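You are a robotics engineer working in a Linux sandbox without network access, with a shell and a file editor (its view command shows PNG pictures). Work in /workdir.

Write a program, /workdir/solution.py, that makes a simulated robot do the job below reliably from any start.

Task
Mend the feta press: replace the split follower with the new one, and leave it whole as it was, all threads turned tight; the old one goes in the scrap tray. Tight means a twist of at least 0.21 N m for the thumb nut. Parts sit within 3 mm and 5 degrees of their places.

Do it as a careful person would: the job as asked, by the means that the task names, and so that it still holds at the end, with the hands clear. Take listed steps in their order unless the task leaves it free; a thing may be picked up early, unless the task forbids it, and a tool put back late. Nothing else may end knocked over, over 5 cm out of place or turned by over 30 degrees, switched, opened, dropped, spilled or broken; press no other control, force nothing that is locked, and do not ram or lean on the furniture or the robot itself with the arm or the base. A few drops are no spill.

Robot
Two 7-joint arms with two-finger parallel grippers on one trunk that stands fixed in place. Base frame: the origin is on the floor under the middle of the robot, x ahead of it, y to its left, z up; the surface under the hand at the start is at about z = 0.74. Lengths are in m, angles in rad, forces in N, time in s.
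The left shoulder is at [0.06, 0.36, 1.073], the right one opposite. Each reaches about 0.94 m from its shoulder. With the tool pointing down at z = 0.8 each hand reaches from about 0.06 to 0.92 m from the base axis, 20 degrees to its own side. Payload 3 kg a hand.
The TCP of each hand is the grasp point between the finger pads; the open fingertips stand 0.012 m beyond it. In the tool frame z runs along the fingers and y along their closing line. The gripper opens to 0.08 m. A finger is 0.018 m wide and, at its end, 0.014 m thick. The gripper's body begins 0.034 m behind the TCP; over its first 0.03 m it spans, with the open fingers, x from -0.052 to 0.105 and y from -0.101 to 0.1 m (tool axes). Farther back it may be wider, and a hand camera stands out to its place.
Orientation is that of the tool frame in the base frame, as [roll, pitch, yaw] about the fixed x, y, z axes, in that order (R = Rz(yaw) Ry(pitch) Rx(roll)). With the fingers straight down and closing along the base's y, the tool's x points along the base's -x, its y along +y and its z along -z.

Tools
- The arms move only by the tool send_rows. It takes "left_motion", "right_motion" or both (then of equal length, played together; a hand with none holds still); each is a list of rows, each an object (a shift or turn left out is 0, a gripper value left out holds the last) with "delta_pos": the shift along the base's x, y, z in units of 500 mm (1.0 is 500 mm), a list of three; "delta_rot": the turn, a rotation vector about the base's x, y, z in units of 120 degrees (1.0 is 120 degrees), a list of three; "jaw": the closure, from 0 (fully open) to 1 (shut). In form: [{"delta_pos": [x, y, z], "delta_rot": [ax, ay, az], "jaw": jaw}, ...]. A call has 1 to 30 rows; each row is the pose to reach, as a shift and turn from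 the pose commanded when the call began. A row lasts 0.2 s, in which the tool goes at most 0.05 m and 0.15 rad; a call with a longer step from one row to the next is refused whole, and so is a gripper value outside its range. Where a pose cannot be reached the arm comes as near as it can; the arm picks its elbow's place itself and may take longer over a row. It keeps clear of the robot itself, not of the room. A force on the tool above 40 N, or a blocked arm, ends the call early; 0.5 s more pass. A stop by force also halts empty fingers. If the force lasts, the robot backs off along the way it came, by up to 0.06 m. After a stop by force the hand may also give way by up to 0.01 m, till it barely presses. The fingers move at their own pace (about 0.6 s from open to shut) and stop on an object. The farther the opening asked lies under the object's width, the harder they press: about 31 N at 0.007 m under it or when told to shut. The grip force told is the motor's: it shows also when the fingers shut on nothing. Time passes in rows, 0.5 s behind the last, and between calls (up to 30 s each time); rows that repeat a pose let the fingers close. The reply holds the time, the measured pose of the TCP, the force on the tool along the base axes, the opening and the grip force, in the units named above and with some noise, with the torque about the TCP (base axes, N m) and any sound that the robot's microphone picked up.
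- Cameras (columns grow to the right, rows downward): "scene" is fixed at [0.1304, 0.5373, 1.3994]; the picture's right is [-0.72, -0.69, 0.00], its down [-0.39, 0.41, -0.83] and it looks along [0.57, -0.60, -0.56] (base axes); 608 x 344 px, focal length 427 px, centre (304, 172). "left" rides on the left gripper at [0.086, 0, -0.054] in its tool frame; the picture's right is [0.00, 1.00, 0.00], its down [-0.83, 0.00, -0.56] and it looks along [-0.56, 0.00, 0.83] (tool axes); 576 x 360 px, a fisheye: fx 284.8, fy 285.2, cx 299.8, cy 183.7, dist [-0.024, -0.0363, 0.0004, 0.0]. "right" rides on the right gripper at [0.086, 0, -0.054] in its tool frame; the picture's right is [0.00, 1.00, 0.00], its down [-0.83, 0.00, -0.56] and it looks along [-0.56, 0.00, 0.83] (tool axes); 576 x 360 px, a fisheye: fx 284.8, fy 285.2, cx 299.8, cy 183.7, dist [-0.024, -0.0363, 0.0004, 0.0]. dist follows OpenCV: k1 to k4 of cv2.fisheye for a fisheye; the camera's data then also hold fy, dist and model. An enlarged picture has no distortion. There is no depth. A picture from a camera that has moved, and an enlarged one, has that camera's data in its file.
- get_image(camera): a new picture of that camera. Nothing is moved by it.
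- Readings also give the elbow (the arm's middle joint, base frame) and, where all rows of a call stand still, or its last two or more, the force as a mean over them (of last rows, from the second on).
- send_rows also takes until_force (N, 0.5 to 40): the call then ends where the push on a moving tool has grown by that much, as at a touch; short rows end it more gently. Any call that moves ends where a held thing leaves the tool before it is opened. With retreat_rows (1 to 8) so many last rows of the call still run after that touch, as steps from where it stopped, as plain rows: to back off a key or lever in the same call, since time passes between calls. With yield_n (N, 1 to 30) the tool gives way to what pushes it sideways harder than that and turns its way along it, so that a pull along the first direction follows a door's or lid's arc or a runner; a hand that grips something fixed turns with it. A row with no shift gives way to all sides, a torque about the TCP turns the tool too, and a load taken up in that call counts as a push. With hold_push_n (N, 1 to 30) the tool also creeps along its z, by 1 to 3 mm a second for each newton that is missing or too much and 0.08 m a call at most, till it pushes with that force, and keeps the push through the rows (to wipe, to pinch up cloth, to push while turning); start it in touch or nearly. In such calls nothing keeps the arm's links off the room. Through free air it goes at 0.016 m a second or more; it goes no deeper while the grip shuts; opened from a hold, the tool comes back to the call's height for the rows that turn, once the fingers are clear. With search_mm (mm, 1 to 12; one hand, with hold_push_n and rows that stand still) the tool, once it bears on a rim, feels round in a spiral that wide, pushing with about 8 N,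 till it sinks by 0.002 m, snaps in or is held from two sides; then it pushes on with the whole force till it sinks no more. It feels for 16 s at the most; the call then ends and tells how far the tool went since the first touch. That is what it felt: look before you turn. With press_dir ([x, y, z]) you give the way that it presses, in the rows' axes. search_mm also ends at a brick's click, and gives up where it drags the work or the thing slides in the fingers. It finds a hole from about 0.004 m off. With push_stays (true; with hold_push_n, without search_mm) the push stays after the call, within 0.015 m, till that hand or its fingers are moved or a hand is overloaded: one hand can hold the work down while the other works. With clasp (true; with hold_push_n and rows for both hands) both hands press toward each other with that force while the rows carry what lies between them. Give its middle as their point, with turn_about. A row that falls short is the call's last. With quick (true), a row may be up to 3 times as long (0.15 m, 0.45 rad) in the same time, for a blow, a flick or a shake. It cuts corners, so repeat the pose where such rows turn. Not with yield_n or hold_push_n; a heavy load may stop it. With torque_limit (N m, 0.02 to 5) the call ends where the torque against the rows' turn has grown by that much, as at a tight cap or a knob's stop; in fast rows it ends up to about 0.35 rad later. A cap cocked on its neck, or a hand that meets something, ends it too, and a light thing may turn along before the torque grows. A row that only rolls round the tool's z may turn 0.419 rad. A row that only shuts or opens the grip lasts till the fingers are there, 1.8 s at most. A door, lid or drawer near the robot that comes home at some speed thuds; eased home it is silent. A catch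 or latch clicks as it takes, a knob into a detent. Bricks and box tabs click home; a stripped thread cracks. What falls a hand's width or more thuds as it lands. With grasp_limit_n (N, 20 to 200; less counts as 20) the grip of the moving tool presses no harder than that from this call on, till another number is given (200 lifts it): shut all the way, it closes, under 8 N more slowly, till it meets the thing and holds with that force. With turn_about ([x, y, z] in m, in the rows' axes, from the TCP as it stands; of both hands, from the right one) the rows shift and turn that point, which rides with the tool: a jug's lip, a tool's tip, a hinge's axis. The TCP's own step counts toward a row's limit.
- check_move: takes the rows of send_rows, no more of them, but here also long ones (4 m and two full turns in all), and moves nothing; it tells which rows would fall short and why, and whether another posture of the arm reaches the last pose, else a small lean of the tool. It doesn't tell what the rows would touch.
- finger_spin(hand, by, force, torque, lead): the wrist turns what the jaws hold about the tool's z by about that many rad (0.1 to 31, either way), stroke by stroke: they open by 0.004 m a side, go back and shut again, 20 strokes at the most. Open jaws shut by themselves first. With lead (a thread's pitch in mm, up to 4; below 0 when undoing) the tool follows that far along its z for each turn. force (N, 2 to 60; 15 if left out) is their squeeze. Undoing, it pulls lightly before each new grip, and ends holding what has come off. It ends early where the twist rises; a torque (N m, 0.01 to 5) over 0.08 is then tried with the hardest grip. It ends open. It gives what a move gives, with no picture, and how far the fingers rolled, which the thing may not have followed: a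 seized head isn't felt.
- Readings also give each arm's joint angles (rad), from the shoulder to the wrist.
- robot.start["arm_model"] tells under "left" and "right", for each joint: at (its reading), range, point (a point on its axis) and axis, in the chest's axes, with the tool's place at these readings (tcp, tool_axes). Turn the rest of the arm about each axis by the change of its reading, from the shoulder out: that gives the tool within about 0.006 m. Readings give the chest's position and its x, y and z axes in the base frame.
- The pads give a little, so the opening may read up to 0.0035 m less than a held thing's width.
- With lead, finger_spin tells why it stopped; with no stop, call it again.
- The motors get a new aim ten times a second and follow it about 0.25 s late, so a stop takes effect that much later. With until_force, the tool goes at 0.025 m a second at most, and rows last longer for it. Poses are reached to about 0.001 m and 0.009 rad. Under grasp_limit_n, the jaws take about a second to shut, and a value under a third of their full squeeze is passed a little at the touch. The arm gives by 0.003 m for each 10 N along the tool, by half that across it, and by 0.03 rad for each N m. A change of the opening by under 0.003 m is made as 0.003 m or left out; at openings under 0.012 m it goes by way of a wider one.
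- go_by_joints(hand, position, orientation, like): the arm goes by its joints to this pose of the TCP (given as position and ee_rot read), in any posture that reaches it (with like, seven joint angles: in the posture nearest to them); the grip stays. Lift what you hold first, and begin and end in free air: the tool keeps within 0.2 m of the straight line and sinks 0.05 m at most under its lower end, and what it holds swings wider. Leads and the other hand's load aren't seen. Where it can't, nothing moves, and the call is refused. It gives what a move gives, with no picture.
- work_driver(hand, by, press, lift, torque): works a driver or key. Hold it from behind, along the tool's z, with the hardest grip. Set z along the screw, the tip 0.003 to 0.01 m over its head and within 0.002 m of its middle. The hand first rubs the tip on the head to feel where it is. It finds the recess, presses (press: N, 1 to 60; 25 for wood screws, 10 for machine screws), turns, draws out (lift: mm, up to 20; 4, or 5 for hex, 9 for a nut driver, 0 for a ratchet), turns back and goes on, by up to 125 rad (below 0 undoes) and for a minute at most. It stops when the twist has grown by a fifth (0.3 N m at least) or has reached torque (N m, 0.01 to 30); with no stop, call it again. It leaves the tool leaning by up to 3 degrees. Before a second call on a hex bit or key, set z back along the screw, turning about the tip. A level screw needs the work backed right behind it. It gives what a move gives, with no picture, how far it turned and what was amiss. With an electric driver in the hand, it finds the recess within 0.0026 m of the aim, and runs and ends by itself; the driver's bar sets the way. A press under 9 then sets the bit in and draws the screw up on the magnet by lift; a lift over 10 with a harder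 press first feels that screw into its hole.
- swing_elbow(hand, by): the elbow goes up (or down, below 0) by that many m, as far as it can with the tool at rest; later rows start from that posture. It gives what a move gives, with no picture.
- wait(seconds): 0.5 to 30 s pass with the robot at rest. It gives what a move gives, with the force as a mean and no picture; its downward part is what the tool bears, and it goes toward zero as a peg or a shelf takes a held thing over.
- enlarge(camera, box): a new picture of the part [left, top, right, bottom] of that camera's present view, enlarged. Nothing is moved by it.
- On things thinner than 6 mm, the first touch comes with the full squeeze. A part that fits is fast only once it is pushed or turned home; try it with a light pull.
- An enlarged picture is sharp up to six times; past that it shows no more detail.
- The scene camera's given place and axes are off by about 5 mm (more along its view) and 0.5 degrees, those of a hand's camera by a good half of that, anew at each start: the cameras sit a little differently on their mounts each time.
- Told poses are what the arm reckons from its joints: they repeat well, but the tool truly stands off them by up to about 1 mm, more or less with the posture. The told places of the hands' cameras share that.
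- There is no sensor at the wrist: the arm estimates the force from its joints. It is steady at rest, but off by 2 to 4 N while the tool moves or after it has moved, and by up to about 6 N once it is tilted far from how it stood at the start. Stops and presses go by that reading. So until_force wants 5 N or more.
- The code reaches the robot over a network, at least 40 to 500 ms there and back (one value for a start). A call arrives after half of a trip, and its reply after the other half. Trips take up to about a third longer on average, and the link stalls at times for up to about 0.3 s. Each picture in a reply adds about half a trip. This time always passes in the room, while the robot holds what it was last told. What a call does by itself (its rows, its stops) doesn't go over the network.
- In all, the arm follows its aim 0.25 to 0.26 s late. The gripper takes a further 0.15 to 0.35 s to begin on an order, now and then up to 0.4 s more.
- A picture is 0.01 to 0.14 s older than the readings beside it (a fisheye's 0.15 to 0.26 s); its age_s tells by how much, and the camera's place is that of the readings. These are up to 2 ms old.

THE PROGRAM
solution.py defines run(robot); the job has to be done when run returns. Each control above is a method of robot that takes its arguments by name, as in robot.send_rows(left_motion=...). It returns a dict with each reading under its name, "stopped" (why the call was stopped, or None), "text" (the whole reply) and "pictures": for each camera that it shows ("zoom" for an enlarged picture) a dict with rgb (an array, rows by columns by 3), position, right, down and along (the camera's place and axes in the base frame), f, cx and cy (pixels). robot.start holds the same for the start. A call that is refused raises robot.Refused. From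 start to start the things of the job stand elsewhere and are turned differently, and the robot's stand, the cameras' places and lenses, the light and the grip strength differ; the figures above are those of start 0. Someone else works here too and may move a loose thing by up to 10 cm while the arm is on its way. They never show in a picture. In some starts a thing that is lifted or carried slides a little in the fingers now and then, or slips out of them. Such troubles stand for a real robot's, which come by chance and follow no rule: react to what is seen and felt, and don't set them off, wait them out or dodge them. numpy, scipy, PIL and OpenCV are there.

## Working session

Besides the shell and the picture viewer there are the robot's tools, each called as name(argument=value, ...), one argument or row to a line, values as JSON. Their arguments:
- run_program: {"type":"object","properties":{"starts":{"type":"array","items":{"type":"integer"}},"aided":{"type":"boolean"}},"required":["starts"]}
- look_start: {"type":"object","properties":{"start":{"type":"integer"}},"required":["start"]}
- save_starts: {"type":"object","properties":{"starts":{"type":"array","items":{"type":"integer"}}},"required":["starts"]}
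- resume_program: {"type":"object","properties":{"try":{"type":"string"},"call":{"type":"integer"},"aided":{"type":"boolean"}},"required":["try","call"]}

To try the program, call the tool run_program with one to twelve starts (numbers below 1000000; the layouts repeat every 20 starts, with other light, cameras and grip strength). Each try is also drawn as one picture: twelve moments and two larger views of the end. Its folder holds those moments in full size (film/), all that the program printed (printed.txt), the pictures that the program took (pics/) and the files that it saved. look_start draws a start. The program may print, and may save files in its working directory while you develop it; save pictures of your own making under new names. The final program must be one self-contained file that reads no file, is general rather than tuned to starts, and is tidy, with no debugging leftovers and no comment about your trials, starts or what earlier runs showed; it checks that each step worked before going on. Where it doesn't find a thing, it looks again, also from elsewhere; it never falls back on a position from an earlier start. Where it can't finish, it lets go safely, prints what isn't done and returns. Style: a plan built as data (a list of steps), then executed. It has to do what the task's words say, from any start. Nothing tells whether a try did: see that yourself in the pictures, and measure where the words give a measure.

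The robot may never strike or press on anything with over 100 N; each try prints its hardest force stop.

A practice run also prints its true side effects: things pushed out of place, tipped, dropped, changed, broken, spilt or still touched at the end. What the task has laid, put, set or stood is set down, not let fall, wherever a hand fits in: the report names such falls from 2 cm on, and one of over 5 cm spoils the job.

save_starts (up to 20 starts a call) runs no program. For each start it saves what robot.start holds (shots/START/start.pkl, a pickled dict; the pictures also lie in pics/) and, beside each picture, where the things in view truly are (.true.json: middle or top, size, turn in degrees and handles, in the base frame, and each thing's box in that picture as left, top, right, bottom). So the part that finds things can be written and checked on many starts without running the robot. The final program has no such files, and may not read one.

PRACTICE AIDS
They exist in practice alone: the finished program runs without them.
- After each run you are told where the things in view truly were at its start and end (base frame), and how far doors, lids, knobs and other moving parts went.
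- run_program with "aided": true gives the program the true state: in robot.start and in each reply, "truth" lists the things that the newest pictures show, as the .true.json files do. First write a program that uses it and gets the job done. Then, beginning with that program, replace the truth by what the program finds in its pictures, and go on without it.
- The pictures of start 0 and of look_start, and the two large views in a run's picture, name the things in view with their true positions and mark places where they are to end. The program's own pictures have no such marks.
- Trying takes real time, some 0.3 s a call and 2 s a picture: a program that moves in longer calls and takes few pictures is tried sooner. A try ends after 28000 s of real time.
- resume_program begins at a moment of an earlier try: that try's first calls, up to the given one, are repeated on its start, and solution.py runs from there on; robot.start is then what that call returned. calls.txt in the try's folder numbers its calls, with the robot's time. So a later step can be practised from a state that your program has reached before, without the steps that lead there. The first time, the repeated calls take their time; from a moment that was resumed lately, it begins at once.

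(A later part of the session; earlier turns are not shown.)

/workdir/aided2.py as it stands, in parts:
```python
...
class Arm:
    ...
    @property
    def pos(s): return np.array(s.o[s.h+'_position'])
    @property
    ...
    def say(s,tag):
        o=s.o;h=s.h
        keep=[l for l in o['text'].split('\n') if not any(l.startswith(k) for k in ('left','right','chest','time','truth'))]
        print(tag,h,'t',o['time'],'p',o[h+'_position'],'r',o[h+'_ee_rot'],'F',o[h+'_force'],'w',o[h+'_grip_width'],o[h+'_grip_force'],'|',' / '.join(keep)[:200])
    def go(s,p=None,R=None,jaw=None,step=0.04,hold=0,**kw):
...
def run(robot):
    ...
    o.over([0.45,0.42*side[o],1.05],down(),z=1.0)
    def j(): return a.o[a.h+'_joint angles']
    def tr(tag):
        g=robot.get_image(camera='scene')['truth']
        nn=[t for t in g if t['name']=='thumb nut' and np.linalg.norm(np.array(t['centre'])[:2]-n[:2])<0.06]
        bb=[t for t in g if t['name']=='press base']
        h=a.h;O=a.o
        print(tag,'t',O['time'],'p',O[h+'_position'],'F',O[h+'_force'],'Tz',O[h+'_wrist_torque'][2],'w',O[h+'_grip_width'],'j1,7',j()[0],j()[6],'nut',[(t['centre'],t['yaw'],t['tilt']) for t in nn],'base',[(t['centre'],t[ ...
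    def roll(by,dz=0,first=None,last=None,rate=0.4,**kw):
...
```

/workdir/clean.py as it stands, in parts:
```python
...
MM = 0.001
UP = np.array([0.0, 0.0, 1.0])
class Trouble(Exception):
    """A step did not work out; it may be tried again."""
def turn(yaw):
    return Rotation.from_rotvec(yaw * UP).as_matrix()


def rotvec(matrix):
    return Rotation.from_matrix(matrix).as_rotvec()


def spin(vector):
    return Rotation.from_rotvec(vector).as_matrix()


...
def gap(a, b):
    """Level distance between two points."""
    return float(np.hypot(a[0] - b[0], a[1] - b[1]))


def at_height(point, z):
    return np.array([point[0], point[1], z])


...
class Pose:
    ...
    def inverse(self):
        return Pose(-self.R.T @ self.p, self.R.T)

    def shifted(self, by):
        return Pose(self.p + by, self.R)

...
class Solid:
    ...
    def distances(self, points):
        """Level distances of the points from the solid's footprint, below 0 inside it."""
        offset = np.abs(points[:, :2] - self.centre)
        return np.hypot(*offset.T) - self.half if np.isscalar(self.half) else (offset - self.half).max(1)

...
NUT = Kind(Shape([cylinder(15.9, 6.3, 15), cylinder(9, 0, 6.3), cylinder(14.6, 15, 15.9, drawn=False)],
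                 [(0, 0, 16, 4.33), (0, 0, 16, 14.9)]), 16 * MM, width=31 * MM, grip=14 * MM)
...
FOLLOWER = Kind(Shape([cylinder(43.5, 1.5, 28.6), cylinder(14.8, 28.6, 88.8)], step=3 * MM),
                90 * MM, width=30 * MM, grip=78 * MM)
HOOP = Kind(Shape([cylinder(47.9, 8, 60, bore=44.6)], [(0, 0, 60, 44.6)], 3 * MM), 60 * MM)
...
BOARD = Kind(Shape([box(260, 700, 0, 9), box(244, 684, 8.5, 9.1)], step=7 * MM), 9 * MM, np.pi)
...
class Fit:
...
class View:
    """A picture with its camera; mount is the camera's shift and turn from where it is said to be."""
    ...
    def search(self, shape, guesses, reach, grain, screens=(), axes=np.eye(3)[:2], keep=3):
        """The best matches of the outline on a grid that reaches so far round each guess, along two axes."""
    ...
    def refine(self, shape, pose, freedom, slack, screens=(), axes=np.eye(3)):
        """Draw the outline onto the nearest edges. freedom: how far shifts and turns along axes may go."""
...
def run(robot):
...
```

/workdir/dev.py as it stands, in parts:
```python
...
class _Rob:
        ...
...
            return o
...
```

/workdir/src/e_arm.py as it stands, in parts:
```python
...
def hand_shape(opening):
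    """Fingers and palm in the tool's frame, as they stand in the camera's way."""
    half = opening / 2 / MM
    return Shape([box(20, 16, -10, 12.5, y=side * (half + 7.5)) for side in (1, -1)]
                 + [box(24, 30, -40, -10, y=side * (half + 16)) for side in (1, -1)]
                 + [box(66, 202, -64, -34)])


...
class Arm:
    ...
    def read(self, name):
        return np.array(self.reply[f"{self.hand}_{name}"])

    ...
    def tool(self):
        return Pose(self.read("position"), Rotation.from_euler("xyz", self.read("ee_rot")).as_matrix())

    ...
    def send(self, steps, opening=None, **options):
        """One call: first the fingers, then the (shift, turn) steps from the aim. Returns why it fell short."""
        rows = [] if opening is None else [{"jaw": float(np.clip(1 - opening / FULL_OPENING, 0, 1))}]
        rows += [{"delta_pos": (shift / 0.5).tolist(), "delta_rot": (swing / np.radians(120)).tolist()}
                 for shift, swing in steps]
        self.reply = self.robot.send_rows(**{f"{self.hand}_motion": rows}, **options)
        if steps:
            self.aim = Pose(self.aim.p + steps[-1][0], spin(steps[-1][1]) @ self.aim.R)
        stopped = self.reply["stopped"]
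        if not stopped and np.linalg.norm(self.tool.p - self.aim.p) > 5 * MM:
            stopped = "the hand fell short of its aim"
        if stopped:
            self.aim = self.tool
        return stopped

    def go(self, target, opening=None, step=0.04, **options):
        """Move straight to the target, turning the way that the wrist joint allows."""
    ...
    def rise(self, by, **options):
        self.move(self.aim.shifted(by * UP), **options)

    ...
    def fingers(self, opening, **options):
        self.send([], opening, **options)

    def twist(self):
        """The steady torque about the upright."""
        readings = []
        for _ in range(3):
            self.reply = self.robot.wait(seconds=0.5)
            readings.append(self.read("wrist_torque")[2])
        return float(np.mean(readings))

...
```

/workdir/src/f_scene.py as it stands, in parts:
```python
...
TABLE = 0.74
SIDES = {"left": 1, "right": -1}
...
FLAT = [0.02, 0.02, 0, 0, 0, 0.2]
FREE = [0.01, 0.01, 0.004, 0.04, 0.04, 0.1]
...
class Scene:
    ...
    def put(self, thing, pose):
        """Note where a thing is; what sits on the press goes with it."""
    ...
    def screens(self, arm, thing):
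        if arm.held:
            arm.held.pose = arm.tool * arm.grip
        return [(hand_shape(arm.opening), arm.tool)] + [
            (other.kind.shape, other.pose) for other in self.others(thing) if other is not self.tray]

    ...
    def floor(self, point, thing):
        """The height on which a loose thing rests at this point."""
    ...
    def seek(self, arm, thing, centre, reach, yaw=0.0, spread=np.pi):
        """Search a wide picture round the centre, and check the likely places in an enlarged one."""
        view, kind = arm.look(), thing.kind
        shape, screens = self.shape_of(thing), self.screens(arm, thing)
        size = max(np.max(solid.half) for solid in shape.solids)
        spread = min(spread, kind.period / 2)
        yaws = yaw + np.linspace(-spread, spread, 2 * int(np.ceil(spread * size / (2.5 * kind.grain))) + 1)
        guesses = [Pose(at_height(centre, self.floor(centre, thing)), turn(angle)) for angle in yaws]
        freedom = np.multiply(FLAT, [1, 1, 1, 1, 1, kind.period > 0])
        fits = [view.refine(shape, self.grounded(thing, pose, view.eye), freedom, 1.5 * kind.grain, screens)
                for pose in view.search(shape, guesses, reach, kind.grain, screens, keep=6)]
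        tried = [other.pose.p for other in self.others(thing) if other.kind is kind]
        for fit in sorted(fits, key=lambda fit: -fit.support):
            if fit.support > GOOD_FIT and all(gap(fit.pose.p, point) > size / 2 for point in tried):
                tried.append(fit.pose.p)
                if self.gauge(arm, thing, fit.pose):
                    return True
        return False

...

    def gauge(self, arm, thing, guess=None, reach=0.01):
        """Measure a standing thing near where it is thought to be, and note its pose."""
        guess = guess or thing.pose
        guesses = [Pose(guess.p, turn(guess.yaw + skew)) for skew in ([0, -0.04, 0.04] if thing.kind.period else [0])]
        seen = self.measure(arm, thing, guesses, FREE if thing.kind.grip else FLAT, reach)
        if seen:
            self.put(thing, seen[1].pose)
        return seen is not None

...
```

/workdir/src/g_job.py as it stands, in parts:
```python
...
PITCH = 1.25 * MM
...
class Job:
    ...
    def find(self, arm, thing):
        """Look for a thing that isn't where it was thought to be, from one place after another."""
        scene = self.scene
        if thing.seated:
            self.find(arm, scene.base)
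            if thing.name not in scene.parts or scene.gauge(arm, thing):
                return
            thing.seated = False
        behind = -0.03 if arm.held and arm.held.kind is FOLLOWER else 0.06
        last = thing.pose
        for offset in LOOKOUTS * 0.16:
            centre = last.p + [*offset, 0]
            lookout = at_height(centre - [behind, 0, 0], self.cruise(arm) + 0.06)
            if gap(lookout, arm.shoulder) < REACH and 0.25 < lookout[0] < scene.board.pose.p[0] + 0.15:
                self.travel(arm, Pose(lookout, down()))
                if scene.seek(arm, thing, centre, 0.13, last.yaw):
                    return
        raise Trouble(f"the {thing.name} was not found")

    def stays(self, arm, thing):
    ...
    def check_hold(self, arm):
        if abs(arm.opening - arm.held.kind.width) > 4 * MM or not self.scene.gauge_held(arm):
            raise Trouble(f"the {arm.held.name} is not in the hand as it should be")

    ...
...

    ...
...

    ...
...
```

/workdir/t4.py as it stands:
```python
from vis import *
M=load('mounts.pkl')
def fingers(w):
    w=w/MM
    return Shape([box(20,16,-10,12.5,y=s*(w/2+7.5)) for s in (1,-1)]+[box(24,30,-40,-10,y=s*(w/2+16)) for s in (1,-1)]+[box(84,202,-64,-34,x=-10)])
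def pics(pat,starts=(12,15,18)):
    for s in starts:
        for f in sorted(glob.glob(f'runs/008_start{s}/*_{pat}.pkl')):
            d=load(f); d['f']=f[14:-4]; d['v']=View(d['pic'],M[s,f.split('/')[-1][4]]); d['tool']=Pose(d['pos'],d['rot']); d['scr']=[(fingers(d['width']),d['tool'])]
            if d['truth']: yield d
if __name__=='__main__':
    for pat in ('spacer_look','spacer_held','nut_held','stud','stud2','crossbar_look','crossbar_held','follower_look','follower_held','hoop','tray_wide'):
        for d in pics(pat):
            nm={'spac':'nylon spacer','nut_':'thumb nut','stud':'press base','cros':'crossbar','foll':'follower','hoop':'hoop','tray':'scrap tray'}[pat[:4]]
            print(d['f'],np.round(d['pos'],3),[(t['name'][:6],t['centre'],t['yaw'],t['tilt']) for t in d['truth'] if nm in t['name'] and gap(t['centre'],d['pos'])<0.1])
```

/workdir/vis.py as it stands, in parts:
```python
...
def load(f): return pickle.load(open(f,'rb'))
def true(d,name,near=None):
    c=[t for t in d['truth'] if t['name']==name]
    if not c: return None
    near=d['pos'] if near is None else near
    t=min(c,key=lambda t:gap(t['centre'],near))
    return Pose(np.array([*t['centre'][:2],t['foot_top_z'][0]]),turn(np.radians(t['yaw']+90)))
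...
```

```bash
            rotation = spin(lean) @ rotation
        if arm.held.kind is BAR:
            rotation = turn(wrap(place.yaw - Pose(place.p, rotation @ arm.grip.R).yaw, np.pi)) @ rotation
        return Pose(place.p - rotation @ arm.grip.p, rotation)

    def lower(self, arm, target, step=2 * MM, force=TOUCH):
        """Lower the held thing until it bears; returns how far above the target that was."""
        arm.go(target.shifted(-3 * MM * UP), step=step, until_force=force)
        if abs(arm.opening - arm.held.kind.width) > 4 * MM:
            raise Trouble(f"the {arm.held.name} has left the fingers")
        return arm.tool.p[2] - target.p[2]

    def release(self, arm):
        thing, arm.held = arm.held, None
        thing.pose = arm.tool * arm.grip
        arm.fingers(self.wide(thing) - 4 * MM)
        arm.rise(thing.kind.height - thing.kind.grip + 0.04, step=0.02)

    def set_down(self, arm, place):
        thing, yaw = arm.held, self.roomy_yaw(arm, arm.held, place)
        self.travel(arm, self.carrying(arm, place, yaw).shifted(0.03 * UP))
        if abs(arm.opening - thing.kind.width) > 4 * MM:
            raise Trouble(f"the {thing.name} has left the fingers")
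        self.scene.gauge_held(arm)
        target = self.carrying(arm, place, yaw)
        arm.go(target.shifted(8 * MM * UP), step=0.005, until_force=8)
        if not any(self.lower(arm, target) < 5 * MM for _ in range(2)):
            self.blocked.append(place.p)
            raise Trouble(f"something is in the way under the {thing.name}")
        self.release(arm)
        if not self.scene.gauge(arm, thing):
            raise Trouble(f"the {thing.name} is not standing where it was set down")

    def berth(self, arm, thing):
        """A free place on the table in front of the board."""
        board = self.scene.board.pose
        front = BOARD.shape.solids[0].half[0] + 0.04 + thing.kind.shape.solids[0].distances(np.zeros((1, 3)))[0] * -1
        wish = np.clip(board.inverse()(self.scene.base.pose.p)[1] + thing.berth, -0.3, 0.34)
        outline = thing.kind.shape.outline(Pose(np.zeros(3)), -UP)[0]
        for nearer, aside in sorted(grid(np.arange(0, 0.11, 0.02), np.arange(-0.3, 0.31, 0.02)), key=np.linalg.norm):
            place = board * Pose(np.array([-front - nearer, wish + aside, 0.0]))
            tool = Pose(place(thing.kind.grip * UP), down(self.roomy_yaw(arm, thing, place)))
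            if (gap(place.p, arm.shoulder) < REACH - 0.05 and all(gap(place.p, p) > 0.05 for p in self.blocked)
                    and self.scene.clearance(place(outline), thing) > 0.03
                    and self.scene.clearance(tool(hand_points(self.wide(thing))), thing) > 0.012):
                return place
        raise Trouble(f"there is no free place for the {thing.name}")

    def fetch(self, thing, goal):
        """Take the thing with the hand that also reaches the goal, by way of the table if neither does."""
        arm = self.nearest(thing.pose.p, goal)
        if max(gap(arm.shoulder, thing.pose.p), gap(arm.shoulder, goal)) > REACH:
            arm = self.use(self.nearest(thing.pose.p))
            self.pick(arm, thing)
            thing.berth = 0.0
            self.set_down(arm, self.berth(arm, thing))
            arm = self.nearest(thing.pose.p, goal)
        self.pick(self.use(arm), thing)
        return arm

    # -------- fitting parts

    def entry(self, thing):
        """The height at which the part's foot meets the hoop or the studs."""
        return self.scene.base.pose.p[2] + (self.scene.hoop.seat[2] + HOOP.height if thing.kind is FOLLOWER
                                            else BASE.height)

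    def measure_seat(self, arm, thing, yaw):
        """Where the held part has to go, from a look at the hoop or the studs beside it."""
        scene = self.scene
        if thing.kind is FOLLOWER:
            self.sight(arm, scene.hoop, [0.05, 0, self.cruise(arm) - self.entry(thing)], yaw)
            return scene.hoop.pose
        if thing.kind is BAR:
            beside = np.sign(down(yaw)[0, 1]) * 0.045
            for stud in scene.studs.values():
                self.sight(arm, stud, [0.03, beside, self.cruise(arm) - self.entry(thing)], yaw)
            left, right = (stud.pose.p for stud in scene.studs.values())
            if abs(gap(left, right) - 2 * STUD_SPAN * MM) > 2.5 * MM:
                raise Trouble("the press was moved between the looks at its studs")
            scene.put(scene.base, Pose(at_height((left + right) / 2, scene.base.pose.p[2]),
                                       turn(np.arctan2(right[0] - left[0], left[1] - right[1]))))
            return scene.seat_of(thing)
        stud = min(scene.studs.values(), key=lambda stud: gap(stud.seat, thing.seat))
        self.sight(arm, stud, [0, 0, thing.kind.grip + 0.022], yaw)
        return Pose(at_height(stud.pose.p, scene.seat_of(thing).p[2] + THREAD_LENGTH * (thing.kind is NUT)))

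    def insert(self, arm, seat, yaw):
        """Lower the held part into its seat; where it lands on the rim, try a little to the side."""
        thing = arm.held
        depth = self.entry(thing) - seat.p[2]
        for probe in PROBES:
            self.check_hold(arm)
            target = self.carrying(arm, seat.shifted(1.2 * MM * np.array([*probe, 0])), yaw)
            over = target.shifted((depth + 3 * MM) * UP)
            if gap(arm.aim.p, over.p) > 5 * MM:
                arm.move(Pose(at_height(over.p, arm.aim.p[2]), over.R))
            arm.settle(over)
            arm.go(target.shifted(max(0, depth - 8 * MM) * UP), step=MM, until_force=TOUCH)
            left = arm.tool.p[2] - target.p[2]
            for force in (TOUCH, 10):
                if 2 * MM < left < depth - 2.5 * MM:
                    left = self.lower(arm, target, 3 * MM, force)
            if left <= 2 * MM:
                return
            arm.move(Pose(at_height(arm.aim.p, over.p[2]), arm.aim.R), step=0.006)
        raise Trouble(f"the {thing.name} does not go into its place")

    def centre_follower(self, arm):
        """Nudge the follower, and the loose hoop with it, to the middle of the base."""
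        offset = at_height(self.scene.base.pose.p - (arm.tool * arm.grip).p, 0)
        if MM < np.linalg.norm(offset) < 5 * MM:
            arm.go(arm.aim.shifted(offset + MM * UP), step=MM, until_force=TOUCH)

    # -------- turning nuts

    def ring(self, arm, nut, wound):
        """Stand the open fingers round the nut, the wrist wound so far from its middle; returns the nut's rise."""
        if gap(arm.aim.p, nut.pose.p) > 5 * MM or arm.aim.p[2] > nut.pose.p[2] + 0.025:
            self.approach(arm, nut, 0.0)
        if arm.roll(arm.middle_yaw + wound - arm.yaw, opening=NUT_OPENING):
            raise Trouble(f"the hand was stopped while going round the {nut.name}")
        if not self.stays(arm, nut):
            arm.rise(0.04)
            raise Trouble(f"the {nut.name} has been moved")
        arm.settle(self.grip_pose(arm, nut, arm.yaw), 0.6 * MM)
        return nut.pose.p[2] - self.scene.seat_of(nut).p[2]

    @staticmethod
    def stroke(arm, by, squeeze=200, **options):
        """Grip the nut and turn it, following the thread."""
        return arm.roll(by, by * PITCH / (2 * np.pi), 0, grasp_limit_n=squeeze, **options)

    @staticmethod
    def wring(arm):
        """Twist the nut clockwise in small steps; returns the twist that it bore, read as the fingers open."""
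        arm.fingers(0, grasp_limit_n=200)
        slack = arm.read("wrist_torque")[2]
        for _ in range(6):
            if arm.roll(-0.035) or arm.read("wrist_torque")[2] > slack + 2 * TIGHT:
                break
        loaded = arm.twist()
        arm.fingers(NUT_OPENING)
        return loaded - arm.twist()

    def leave_nut(self, arm):
        arm.fingers(NUT_OPENING)
        arm.rise(0.04)

    # -------- the steps of the plan

    def survey(self):
        scene = self.scene
        for spread, height in ((0.2, 1.1), (0.16, 1.2), (0.3, 1.05)):
            for arm in self.arms.values():
                self.travel(arm, Pose(np.array([0.45, arm.side * spread, height]), down()), FULL_OPENING)
            for arm in self.arms.values():
                if scene.board.pose is None:
                    scene.seek(arm, scene.board, np.array([0.62, 0, TABLE]), (0.14, 0.26), spread=0.25)
            if scene.board.pose is None:
                continue
            wanted = [(scene.base, "left right", (0.1, 0.25)), (scene.tray, "left right", (0.13, 0.35)),
                      (scene.parts["new follower"], "right left", (0.15, 0.35))]
            for thing, hands, reach in wanted:
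                for hand in hands.split():
                    if thing.pose is None:
                        scene.seek(self.arms[hand], thing, scene.board.pose.p, reach, scene.board.pose.yaw)
            if all(thing.pose is not None for thing, _, _ in wanted):
                return
        raise Trouble("the board, the press, the tray and the new follower were not all found")

    def calibrate(self, hand):
        """Find how the hand's camera sits on its mount, from views all round the nearer nut."""
        arm, nut = self.use(self.arms[hand]), self.scene.parts[f"{hand} nut"]
        self.sight(arm, nut, [0, 0, 0.04], 0.0)
        middle, crown = arm.middle_yaw, NUT.height * UP
        views, crowns = [], []
        for wound, height, aside in CALIBRATION_VIEWS:
            rotation = down(middle + wound)
            arm.move(Pose(nut.pose.p + crown - rotation @ [0, aside, height], rotation))
            seen = self.scene.measure(arm, nut, [Pose(nut.pose.p)], [0.01, 0.01, 0.01, 0, 0, 0], 0.015)
            if seen:
                views.append(seen[0])
                crowns.append(seen[1].pose.p + crown)
        if len(views) < len(CALIBRATION_VIEWS) - 1:
            raise Trouble(f"the {nut.name} was not seen from all sides")
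        nut.pose = Pose(arm.calibrate(views, crowns, self.scene.seat_of(nut).p[2] + NUT.height) - crown)
        self.scene.gauge(arm, self.scene.base)

    def unscrew(self, name):
        nut = self.scene.parts[name]
        arm, spare = self.use(self.nearest(nut.pose.p)), 2
        for _ in range(16):
            if self.ring(arm, nut, -STROKE / 2) > THREAD_LENGTH - 0.8 * MM:
                if spare == 0:
                    return self.leave_nut(arm)
                spare -= 1
            self.stroke(arm, STROKE)
        raise Trouble(f"the {name} does not come off its thread")

    def set_aside(self, name):
        thing = self.scene.parts[name]
        arm = self.use(self.nearest(thing.pose.p))
        self.pick(arm, thing)
        self.set_down(arm, self.berth(arm, thing))

    def scrap(self, name):
        thing, tray = self.scene.parts[name], self.scene.tray
        arm = self.fetch(thing, tray.pose.p)
        self.sight(arm, tray, [0.04, 0, self.cruise(arm) - tray.pose.p[2] - TRAY.height], 0.0)
        self.set_down(arm, Pose(at_height(tray.pose.p, self.scene.floor(tray.pose.p, thing))))
        if not self.scene.gauge(arm, tray) or gap(tray.pose.p, thing.pose.p) > 0.022:
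            raise Trouble(f"the {name} is not in the tray")

    def put_on(self, name):
        scene, thing = self.scene, self.scene.parts[name]
        arm = self.fetch(thing, scene.seat_of(thing).p)
        yaw = self.roomy_yaw(arm, thing, scene.seat_of(thing))
        seat = self.measure_seat(arm, thing, yaw)
        if thing.kind is FOLLOWER:
            scene.gauge(arm, scene.base)
            yaw = self.roomy_yaw(arm, thing, seat)
        self.insert(arm, seat, yaw)
        if thing.kind is FOLLOWER:
            self.centre_follower(arm)
        self.release(arm)
        thing.seated = True
        if not scene.gauge(arm, thing) or abs(thing.pose.p[2] - seat.p[2]) > 2.5 * MM or thing.pose.tilt > 0.08:
            raise Trouble(f"the {name} does not sit in its place")

    def run_down(self, name):
        """Screw the nut on until it nearly bears on its spacer."""
        nut = self.scene.parts[name]
        arm = self.use(self.nearest(nut.pose.p))
        for count in range(14):
            rise = self.ring(arm, nut, STROKE / 2)
            if rise < 1.3 * MM:
                return self.leave_nut(arm)
            if count == 5 and rise > THREAD_LENGTH - 1.5 * MM:
                self.leave_nut(arm)
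                self.put_on(name)
                break
            self.stroke(arm, -STROKE)
        raise Trouble(f"the {name} does not run down its thread")

    def tighten(self, name):
        nut = self.scene.parts[name]
        arm = self.use(self.nearest(nut.pose.p))
        for _ in range(10):
            rise = self.ring(arm, nut, STROKE / 4)
            if self.stroke(arm, -STROKE / 2, 25, rate=0.12, torque_limit=0.35) or rise < 0.6 * MM:
                arm.fingers(NUT_OPENING)
                if self.ring(arm, nut, 0.0) < MM and self.wring(arm) > 1.3 * TIGHT:
                    return self.leave_nut(arm)
        raise Trouble(f"the {name} does not get tight")

    def withdraw(self):
        for arm in self.arms.values():
            self.rest(arm)

    # -------- when a step fails

    def recover(self):
        """Free the working hand: set down what it holds, open it and lift it clear."""
        arm = self.arm
        arm.fingers(None)
        if arm.held and abs(arm.opening - arm.held.kind.width) < 0.012:
            self.set_down(arm, self.berth(arm, arm.held))
            return
        if arm.held:
            arm.held.pose = Pose(at_height(arm.tool.p, self.scene.floor(arm.tool.p, arm.held)), arm.held.pose.R)
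            arm.held = None
        arm.go(arm.aim.shifted(max(0, self.cruise(arm) - arm.aim.p[2]) * UP), max(arm.opening, NUT_OPENING))
E
cat > src/h_plan.py <<'E'


# ---------------------------------------------------------------- the plan

ATTEMPTS = 4
PLAN = [
    ("find the press, the tray and the new follower", Job.survey),
    ("check the right hand's camera", Job.calibrate, "right"),
    ("check the left hand's camera", Job.calibrate, "left"),
    ("unscrew the left thumb nut", Job.unscrew, "left nut"),
    ("set the left thumb nut aside", Job.set_aside, "left nut"),
    ("unscrew the right thumb nut", Job.unscrew, "right nut"),
    ("set the right thumb nut aside", Job.set_aside, "right nut"),
    ("take off the right spacer", Job.set_aside, "right spacer"),
    ("take off the left spacer", Job.set_aside, "left spacer"),
    ("take off the crossbar", Job.set_aside, "crossbar"),
    ("put the split follower in the scrap tray", Job.scrap, "split follower"),
    ("put the new follower in the hoop", Job.put_on, "new follower"),
    ("put the crossbar back", Job.put_on, "crossbar"),
    ("put the left spacer back", Job.put_on, "left spacer"),
    ("put the right spacer back", Job.put_on, "right spacer"),
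    ("set the right thumb nut on its stud", Job.put_on, "right nut"),
    ("run the right thumb nut down", Job.run_down, "right nut"),
    ("set the left thumb nut on its stud", Job.put_on, "left nut"),
    ("run the left thumb nut down", Job.run_down, "left nut"),
    ("tighten the left thumb nut", Job.tighten, "left nut"),
    ("tighten the right thumb nut", Job.tighten, "right nut"),
    ("take the hands away", Job.withdraw),
]


def attempt(robot, action, *arguments):
    """Try one action; says what went wrong, if anything did."""
    try:
        action(*arguments)
        return True
    except (Trouble, robot.Refused) as trouble:
        print(f"Trouble: {trouble}")
        return False


def run(robot):
    job = Job(robot)
    for index, (_, action, *arguments) in enumerate(PLAN):
        for _ in range(ATTEMPTS):
            if attempt(robot, action, job, *arguments):
                break
            any(attempt(robot, job.recover) for _ in range(ATTEMPTS))
        else:
            attempt(robot, job.withdraw)
            print("Not done: " + "; ".join(step[0] for step in PLAN[index:-1]) + ".")
            return
    print("The press has its new follower and is tight again; the split one is in the scrap tray.")
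E
cat > dev.py <<'E'


# ================= development hooks
import pickle as _pk, time as _tm, traceback as _tb
_L=None; _N=[0]; _J=[None]; _TR=[None]
def _log(*a):
    global _L
    if _L is None: _L=open('log.txt','w')
    j=_J[0]; t=max(x.reply['time'] for x in j.arms.values()) if j else 0
    print('%6.1f'%t,*a,file=_L,flush=True)
def _r(v,k=1000,d=1): return np.round(np.asarray(v)*k,d).tolist()
def _draw(view,shape,pose,screens,name,text):
    im=view.picture['rgb'][:,:,::-1].copy()
    if pose is not None:
        for u in view.project(shape.outline(pose,view.eye,screens)[0]): cv2.circle(im,tuple(np.clip(u*16,-1e6,1e6).astype(int).tolist()),18,(0,0,255),-1,cv2.LINE_AA,4)
    cv2.putText(im,text,(4,im.shape[0]-8),0,0.8,(0,255,0),2); cv2.imwrite(name+'.jpg',im,[1,80])
class _Rob:
    def __init__(s,r): s.r=r; s.start=r.start; s.Refused=r.Refused; s.n=0
    def __getattr__(s,k):
        def f(**kw):
            s.n+=1; o=getattr(s.r,k)(**kw)
            if o.get('truth'): _TR[0]=o['truth']
            h=[l for l in o['text'].split('\n') if 'heard' in l]
            if h: _log('   HEARD',h)
            return o
        return f
_init=Job.__init__
def _ji(s,robot): _init(s,_Rob(robot)); _J[0]=s
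Job.__init__=_ji
_send=Arm.send
def _s(s,steps,opening=None,**kw):
    st=_send(s,steps,opening,**kw); t=s.tool
    _log('  #%d'%s.robot.n,s.hand[0],'n%d'%len(steps),'' if opening is None else 'o%.0f'%(opening*1000),_r(t.p),'y%.2f'%s.yaw,'e',_r(t.p-s.aim.p),'F',s.read('force').tolist(),'Tz',s.read('wrist_torque')[2],'w%.1f'%(s.opening*1000),'j7 %.2f'%s.read('joint angles')[6],('STOP '+st[:150]) if st else '')
    return st
Arm.send=_s
_ref=View.refine; _last=[]
def _rf(v,shape,pose,freedom,slack,screens=(),axes=np.eye(3)):
    f=_ref(v,shape,pose,freedom,slack,screens,axes); _last.append((v,shape,f,screens)); return f
View.refine=_rf
_lc=Arm.look_closely; _lk=Arm.look; _V=[None]
def _lc2(s,*a): _V[0]=_lc(s,*a); return _V[0]
def _lk2(s): _V[0]=_lk(s); _V.append(_V[0]); return _V[0]
Arm.look_closely=_lc2; Arm.look=_lk2
_NAMES={'nut':'thumb nut','spacer':'nylon spacer','hoop':'cheese hoop','press':'press base','board':'press board'}
def _truth(thing,p):
    if not _TR[0]: return ''
    n=_NAMES.get(thing.name.split()[-1],thing.name); c=[t for t in _TR[0] if t['name']==n]
    if not c: return ''
    t=min(c,key=lambda t:gap(t['centre'],p)); return 'TRUE d%s tilt %s'%(_r(p-np.array(t['centre'])),t['tilt'])
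def _dump(name,view,arm,thing,sc,**kw):
    _pk.dump(dict(pic=view.picture,mount=arm.mount,tool=(arm.tool.p,arm.tool.R),opening=arm.opening,thing=thing.name,truth=_TR[0],
        things={t.name:(t.pose.p,t.pose.R,t.seated) for t in [sc.board,sc.base,sc.tray,sc.hoop,*sc.studs.values(),*sc.parts.values()] if t.pose is not None},**kw),open(name+'.pkl','wb'))
_me=Scene.measure
def _m(s,arm,thing,guesses,*a,**k):
    _last.clear(); r=_me(s,arm,thing,guesses,*a,**k); _N[0]+=1; name='%03d_%s_%s'%(_N[0],arm.hand[0],thing.name.replace(' ','_'))
    if not _last:
        _log(' GAUGE',name,'nothing')
        if _V[0] is not None: _draw(_V[0],None,None,(),name+'_X','none')
        return r
    v,sh,f,scr=max(_last,key=lambda x:x[2].support)
    _log(' GAUGE',name,'OK' if r else 'FAIL','%.2f'%f.support,_r(f.pose.p),'d',_r(f.pose.p-guesses[0].p),'yaw %.1f tilt %.1f'%(np.degrees(f.pose.yaw),np.degrees(f.pose.tilt)),
         ('grip %s'%_r(arm.tool.inverse()(f.pose.p))) if arm.held is thing else '',_truth(thing,f.pose(thing.kind.height/2*UP)))
    _draw(v,sh,f.pose,scr,name+('' if r else '_X'),'%.2f'%f.support)
    if f.support<0.6: _dump(name,v,arm,thing,s,guess=(guesses[0].p,guesses[0].R))
    return r
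Scene.measure=_m
_se=Scene.seek
def _sk(s,arm,thing,centre,*a,**k):
    _N[0]+=1; name='%03d_%s_seek_%s'%(_N[0],arm.hand[0],thing.name.replace(' ','_')); t0=_tm.process_time()
    r=_se(s,arm,thing,centre,*a,**k); v=_V.pop()
    _log(' SEEK',name,r,_r(thing.pose.p) if r else '','cpu %.1f'%(_tm.process_time()-t0))
    _draw(v,s.shape_of(thing),thing.pose if r else None,(),name,str(r)); _dump(name,v,arm,thing,s,centre=centre)
    return r
Scene.seek=_sk
_ca=Arm.calibrate
def _c(s,*a): r=_ca(s,*a); _log(' MOUNT',s.hand,_r(s.mount),_r(r)); return r
Arm.calibrate=_c
_wr=Job.wring
def _w(arm): r=_wr(arm); _log(' WRING %.2f'%r); print('wring %.2f'%r); return r
Job.wring=staticmethod(_w)
_at=attempt
def attempt(robot,action,*a):
    _log('STEP',action.__name__,*a[1:])
    def act(*b):
        try: return action(*b)
        except Exception as e: _log('TROUBLE',repr(e)[:300], '' if isinstance(e,Trouble) else _tb.format_exc()); raise
    return _at(robot,act,*a)
E
cat > build.sh <<'E'
cd /workdir; cat src/[a-h]_*.py > clean.py; if [ "$1" = clean ]; then cp clean.py solution.py; else cat clean.py dev.py > solution.py; fi; python3 -c "import solution" && python3 -m pyflakes clean.py 2>/dev/null; wc -l solution.py
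E
cp solution.py aided2.py; sh build.sh
```

```text
1235 solution.py
```

```bash
cd /workdir; python3 - <<'E'
def sub(f,a,b):
    s=open(f).read(); assert a in s,(f,a); open(f,'w').write(s.replace(a,b))
sub('src/e_arm.py','''    def twist(self):
        """The steady torque about the upright."""
        readings = []
        for _ in range(3):
            self.reply = self.robot.wait(seconds=0.5)
            readings.append(self.read("wrist_torque")[2])
''','''    def pause(self):
        self.reply = self.robot.wait(seconds=0.5)

    def twist(self):
        """The steady torque about the upright."""
        readings = []
        for _ in range(3):
            self.pause()
            readings.append(self.read("wrist_torque")[2])
''')
sub('src/g_job.py','arm.fingers(None)','arm.pause()')
sub('src/g_job.py',"0.04 + thing.kind.shape.solids[0].distances(np.zeros((1, 3)))[0] * -1","0.04 + np.min(thing.kind.shape.solids[0].half)")
sub('src/f_scene.py',"Pose(at_height(centre, self.floor(centre, thing)), turn(angle))","Pose(at_height(centre, TABLE + BOARD.height / 2), turn(angle))")
sub('src/f_scene.py',"guess=None, reach=0.01)","guess=None, reach=0.012)")
sub('src/g_job.py','''            if thing.name not in scene.parts or scene.gauge(arm, thing):
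                return
            thing.seated = False
''','''            if thing.name not in scene.parts or scene.gauge(arm, thing, reach=0.02):
                return
''')
sub('src/g_job.py','''0.13, last.yaw):
                    return
''','''0.13, last.yaw):
                    thing.seated = False
                    return
''')
sub('src/g_job.py','''        if thing.seated:
            thing.seated = False
            arm.rise(self.entry(thing) - thing.pose.p[2] + 0.008, step=0.006)
        arm.rise(0.015, step=0.01)
        self.check_hold(arm)
''','''        seated, thing.seated, gripped = thing.seated, False, arm.aim
        if seated:
            arm.rise(self.entry(thing) - thing.pose.p[2] + 0.008, step=0.006)
        arm.rise(0.015, step=0.01)
        if seated and thing.kind is NUT and not self.scene.gauge(arm, self.stud_of(thing), reach=0.005):
            arm.go(gripped, step=2 * MM, until_force=10)
            self.release(arm)
            thing.seated = True
            self.unscrew(thing.name)
            raise Trouble(f"the {thing.name} was still on its thread")
        self.check_hold(arm)
''')
sub('src/g_job.py','''        stud = min(scene.studs.values(), key=lambda stud: gap(stud.seat, thing.seat))
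''','''        stud = self.stud_of(thing)
''')
sub('src/g_job.py','''    def measure_seat(''','''    def stud_of(self, thing):
        return min(self.scene.studs.values(), key=lambda stud: gap(stud.seat, thing.seat))

    def measure_seat(''')
E
cat > fake.py <<'E'
"kinematic stand-in to catch logic errors"
import sys,pickle,numpy as np
import clean as S
from clean import *
st=pickle.load(open('shots/0/start.pkl','rb'))
def trial(bx,by,px,py,yaw):
    base=Pose(np.array([px,py,.749]),turn(yaw))
    W={'board':Pose(np.array([bx,by,.74])),'press':base,'scrap tray':Pose(np.array([bx+.04,by+.26,.749]))}
    sc=Scene()
    for t in [sc.hoop,*sc.studs.values(),*sc.parts.values()]: W[t.name]=base*Pose(t.seat)
    W['new follower']=Pose(np.array([bx,by-.2,.749]))
    class R:
        Refused=type('R',(Exception,),{}); start=st; t=0; calls=0; pics=0
        tool={h:Pose(np.array(st[h+'_position']),Rotation.from_euler('xyz',st[h+'_ee_rot']).as_matrix()) for h in SIDES}
        j7={'left':.27,'right':.3}; w={'left':.08,'right':.08}; held={'left':None,'right':None}; tz=0
        def rep(s,stop=None):
            o={'stopped':stop,'time':s.t}
            for h in SIDES: o.update({h+'_position':s.tool[h].p.copy(),h+'_ee_rot':Rotation.from_matrix(s.tool[h].R).as_euler('xyz'),h+'_grip_width':s.w[h],h+'_joint angles':[0]*6+[s.j7[h]],h+'_wrist_torque':[0,0,s.tz]})
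            return o
        def wait(s,seconds): s.t+=seconds; return s.rep()
        def send_rows(s,until_force=None,torque_limit=None,grasp_limit_n=None,**kw):
            (k,rows),=kw.items(); h=k[:-7]; T0=s.tool[h]; assert 1<=len(rows)<=30,len(rows); s.t+=.8; s.calls+=1
            for r in rows:
                s.t+=.2
                if 'jaw' in r:
                    s.t+=.5; s.w[h]=.08*(1-r['jaw']); s.held[h]=None; s.tz=0
                    if r['jaw']==1:
                        for n,t in sc.parts.items():
                            if np.linalg.norm(W[n](t.kind.grip*UP)-s.tool[h].p)<.004: s.held[h]=n; s.w[h]=t.kind.width; s.g=s.tool[h].inverse()*W[n]
                T=Pose(T0.p+np.array(r.get('delta_pos',[0,0,0]))*.5,spin(np.array(r.get('delta_rot',[0,0,0]))*np.radians(120))@T0.R)
                d=rotvec(T.R@s.tool[h].R.T); dp=T.p-s.tool[h].p
                assert np.linalg.norm(dp)<=.05 and np.linalg.norm(d)<=(.419 if np.hypot(*dp[:2])<1e-4 else .15),(dp,d)
                assert gap(T.p,[.06,.36*SIDES[h]])<.83,(h,T.p)
                n=s.held[h]
                if n:
                    P=T*s.g; t=sc.parts[n]; seat=(base*Pose(t.seat)).p
                    if t.kind is NUT and gap(P.p,seat)<.003 and abs(d[2])>.02:
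                        z=W[n].p[2]+d[2]*PITCH/2/np.pi; W[n]=Pose(at_height(seat,np.clip(z,seat[2],seat[2]+.007))); s.g=T.inverse()*W[n]
                        if z<seat[2]:
                            s.tz=min(.5,s.tz+.15)
                            if torque_limit: return s.rep('torque')
                    else:
                        fl=seat[2]+.007*(t.kind is NUT) if gap(P.p,seat)<.003 else .753 if gap(P.p,W['scrap tray'].p)<.05 else .74
                        if P.p[2]<fl-.0015 and dp[2]<0: s.tool[h]=T.shifted((fl-P.p[2])*UP); W[n]=s.tool[h]*s.g; return s.rep('force')
                        W[n]=P
                s.j7[h]+=d[2]*SIDES[h]; assert -3.5<s.j7[h]<1.95,s.j7
                s.tool[h]=T
            return s.rep()
    rob=R()
    def measure(s,arm,thing,guesses,*a,**k):
        rob.t+=.5; rob.pics+=1; s.screens(arm,thing)
        cam=arm.tool*arm.camera
        return (View({**arm.lens,'position':cam.p,**dict(zip(('right','down','along'),cam.R.T))},arm.mount),Fit(W[thing.name],.9)) if np.linalg.norm(W[thing.name].p-guesses[0].p)<.02 else None
    def seek(s,arm,thing,*a,**k): s.put(thing,W[thing.name]); return True
    Scene.measure=measure; Scene.seek=seek
    sd=Job.set_down if not hasattr(Job,'_sd') else Job._sd; Job._sd=sd
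    def sd2(s,arm,place): print(arm.hand[0],arm.held.name[:9],np.round(place.p[:2],2).tolist(),end='; '); sd(s,arm,place)
    Job.set_down=sd2
    run(rob); print('t',round(rob.t),'calls',rob.calls,'pics',rob.pics,[np.round(np.linalg.norm(W[n].p-(base*Pose(t.seat)).p)*1000,1) for n,t in sc.parts.items()])
trial(.648,-.005,.638,-.045,-.17); trial(.571,.09,.6,.16,.2); trial(.584,-.148,.575,-.124,.3); trial(.677,-.02,.69,.03,-.4); trial(.59,.069,.55,.136,-.4)
E
sh build.sh; time python3 fake.py
cat > t9.py <<'E'
from t4 import *
import clean as S
for d in list(pics('follower_look',(12,18)))+list(pics('new_in',(12,18,15))):
    P=true(d,'cheese hoop')
    if P is None or gap(P.p,d['pos'])>.03: continue
    v=S.View(d['pic'],M[int(d['f'][:2]),d['f'][7]]); P=S.Pose(P.p,P.R); scr=[(S.hand_shape(d['width']),S.Pose(d['pos'],d['rot'])),(S.HOOP.shape,P)]
    fs=[v.refine(S.FOLLOWER.shape,p,[.01,.01,.004,.04,.04,0],.004,scr) for p in v.search(S.FOLLOWER.shape,[P],.012,.002,scr,keep=2)]
    print(d['f'],[(round(f.support,2),np.round((f.pose.p-P.p)*1000,1),round(np.degrees(f.pose.tilt),1)) for f in fs])
E
python3 t9.py
```

```text
1247 solution.py
l left nut [0.46, 0.2]; r right nut [0.46, -0.28]; r right spa [0.47, -0.2]; l left spac [0.47, 0.12]; r crossbar [0.46, -0.04]; l split fol [0.69, 0.26]; The press has its new follower and is tight again; the split one is in the scrap tray.
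t 952 calls 390 pics 146 [np.float64(304.6), np.float64(0.0), np.float64(0.0), np.float64(0.0), np.float64(0.0), np.float64(0.0), np.float64(0.0)]
l left nut [0.39, 0.4]; l right nut [0.39, -0.08]; l right spa [0.39, 0.0]; l left spac [0.39, 0.32]; l crossbar [0.39, 0.16]; l split fol [0.61, 0.35]; The press has its new follower and is tight again; the split one is in the scrap tray.
t 920 calls 380 pics 146 [np.float64(191.0), np.float64(0.0), np.float64(0.0), np.float64(0.0), np.float64(0.0), np.float64(0.0), np.float64(0.0)]
r left nut [0.4, 0.12]; r right nut [0.4, -0.36]; r right spa [0.4, -0.28]; r left spac [0.4, 0.04]; r crossbar [0.4, -0.12]; l split fol [0.62, 0.11]; The press has its new follower and is tight again; the split one is in the scrap tray.
t 937 calls 385 pics 146 [np.float64(241.6), np.float64(0.0), np.float64(0.0), np.float64(0.0), np.float64(0.0), np.float64(0.0), np.float64(0.0)]
l left nut [0.49, 0.27]; r right nut [0.49, -0.21]; r right spa [0.5, -0.13]; l left spac [0.5, 0.19]; l crossbar [0.49, 0.03]; l split fol [0.72, 0.24]; The press has its new follower and is tight again; the split one is in the scrap tray.
t 949 calls 388 pics 146 [np.float64(212.3), np.float64(0.0), np.float64(0.0), np.float64(0.0), np.float64(0.0), np.float64(0.0), np.float64(0.0)]
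l left nut [0.4, 0.38]; l right nut [0.4, -0.1]; l right spa [0.41, -0.02]; l left spac [0.41, 0.3]; l crossbar [0.38, 0.14]; l split fol [0.63, 0.33]; The press has its new follower and is tight again; the split one is in the scrap tray.
t 927 calls 382 pics 146 [np.float64(209.5), np.float64(0.0), np.float64(0.0), np.float64(0.0), np.float64(0.0), np.float64(0.0), np.float64(0.0)]
12/031_l_follower_look [(0.68, array([-2. ,  0.3,  4.5]), np.float64(0.3))]
18/031_l_follower_look [(0.66, array([-1.1, -0.7, -0.8]), np.float64(0.5))]
12/044_r_new_in [(0.38, array([-6.1,  6.7,  1.2]), np.float64(0.4))]
18/044_r_new_in [(0.74, array([-3.8, -2.4, -1.9]), np.float64(0.5))]
real	0m6.033s
user	0m6.115s
sys	0m0.061s
```

```bash
cd /workdir; python3 - <<'E'
def sub(f,a,b):
    s=open(f).read(); assert a in s,(f,a); open(f,'w').write(s.replace(a,b))
sub('src/f_scene.py',"        seen = self.measure(arm, thing, guesses, FREE if thing.kind.grip else FLAT, reach)","        loose = thing.name in self.parts and not (thing.seated and thing.kind is FOLLOWER)\n        seen = self.measure(arm, thing, guesses, FREE if loose else FLAT, reach)")
E
sh build.sh
```

```text
1248 solution.py
```

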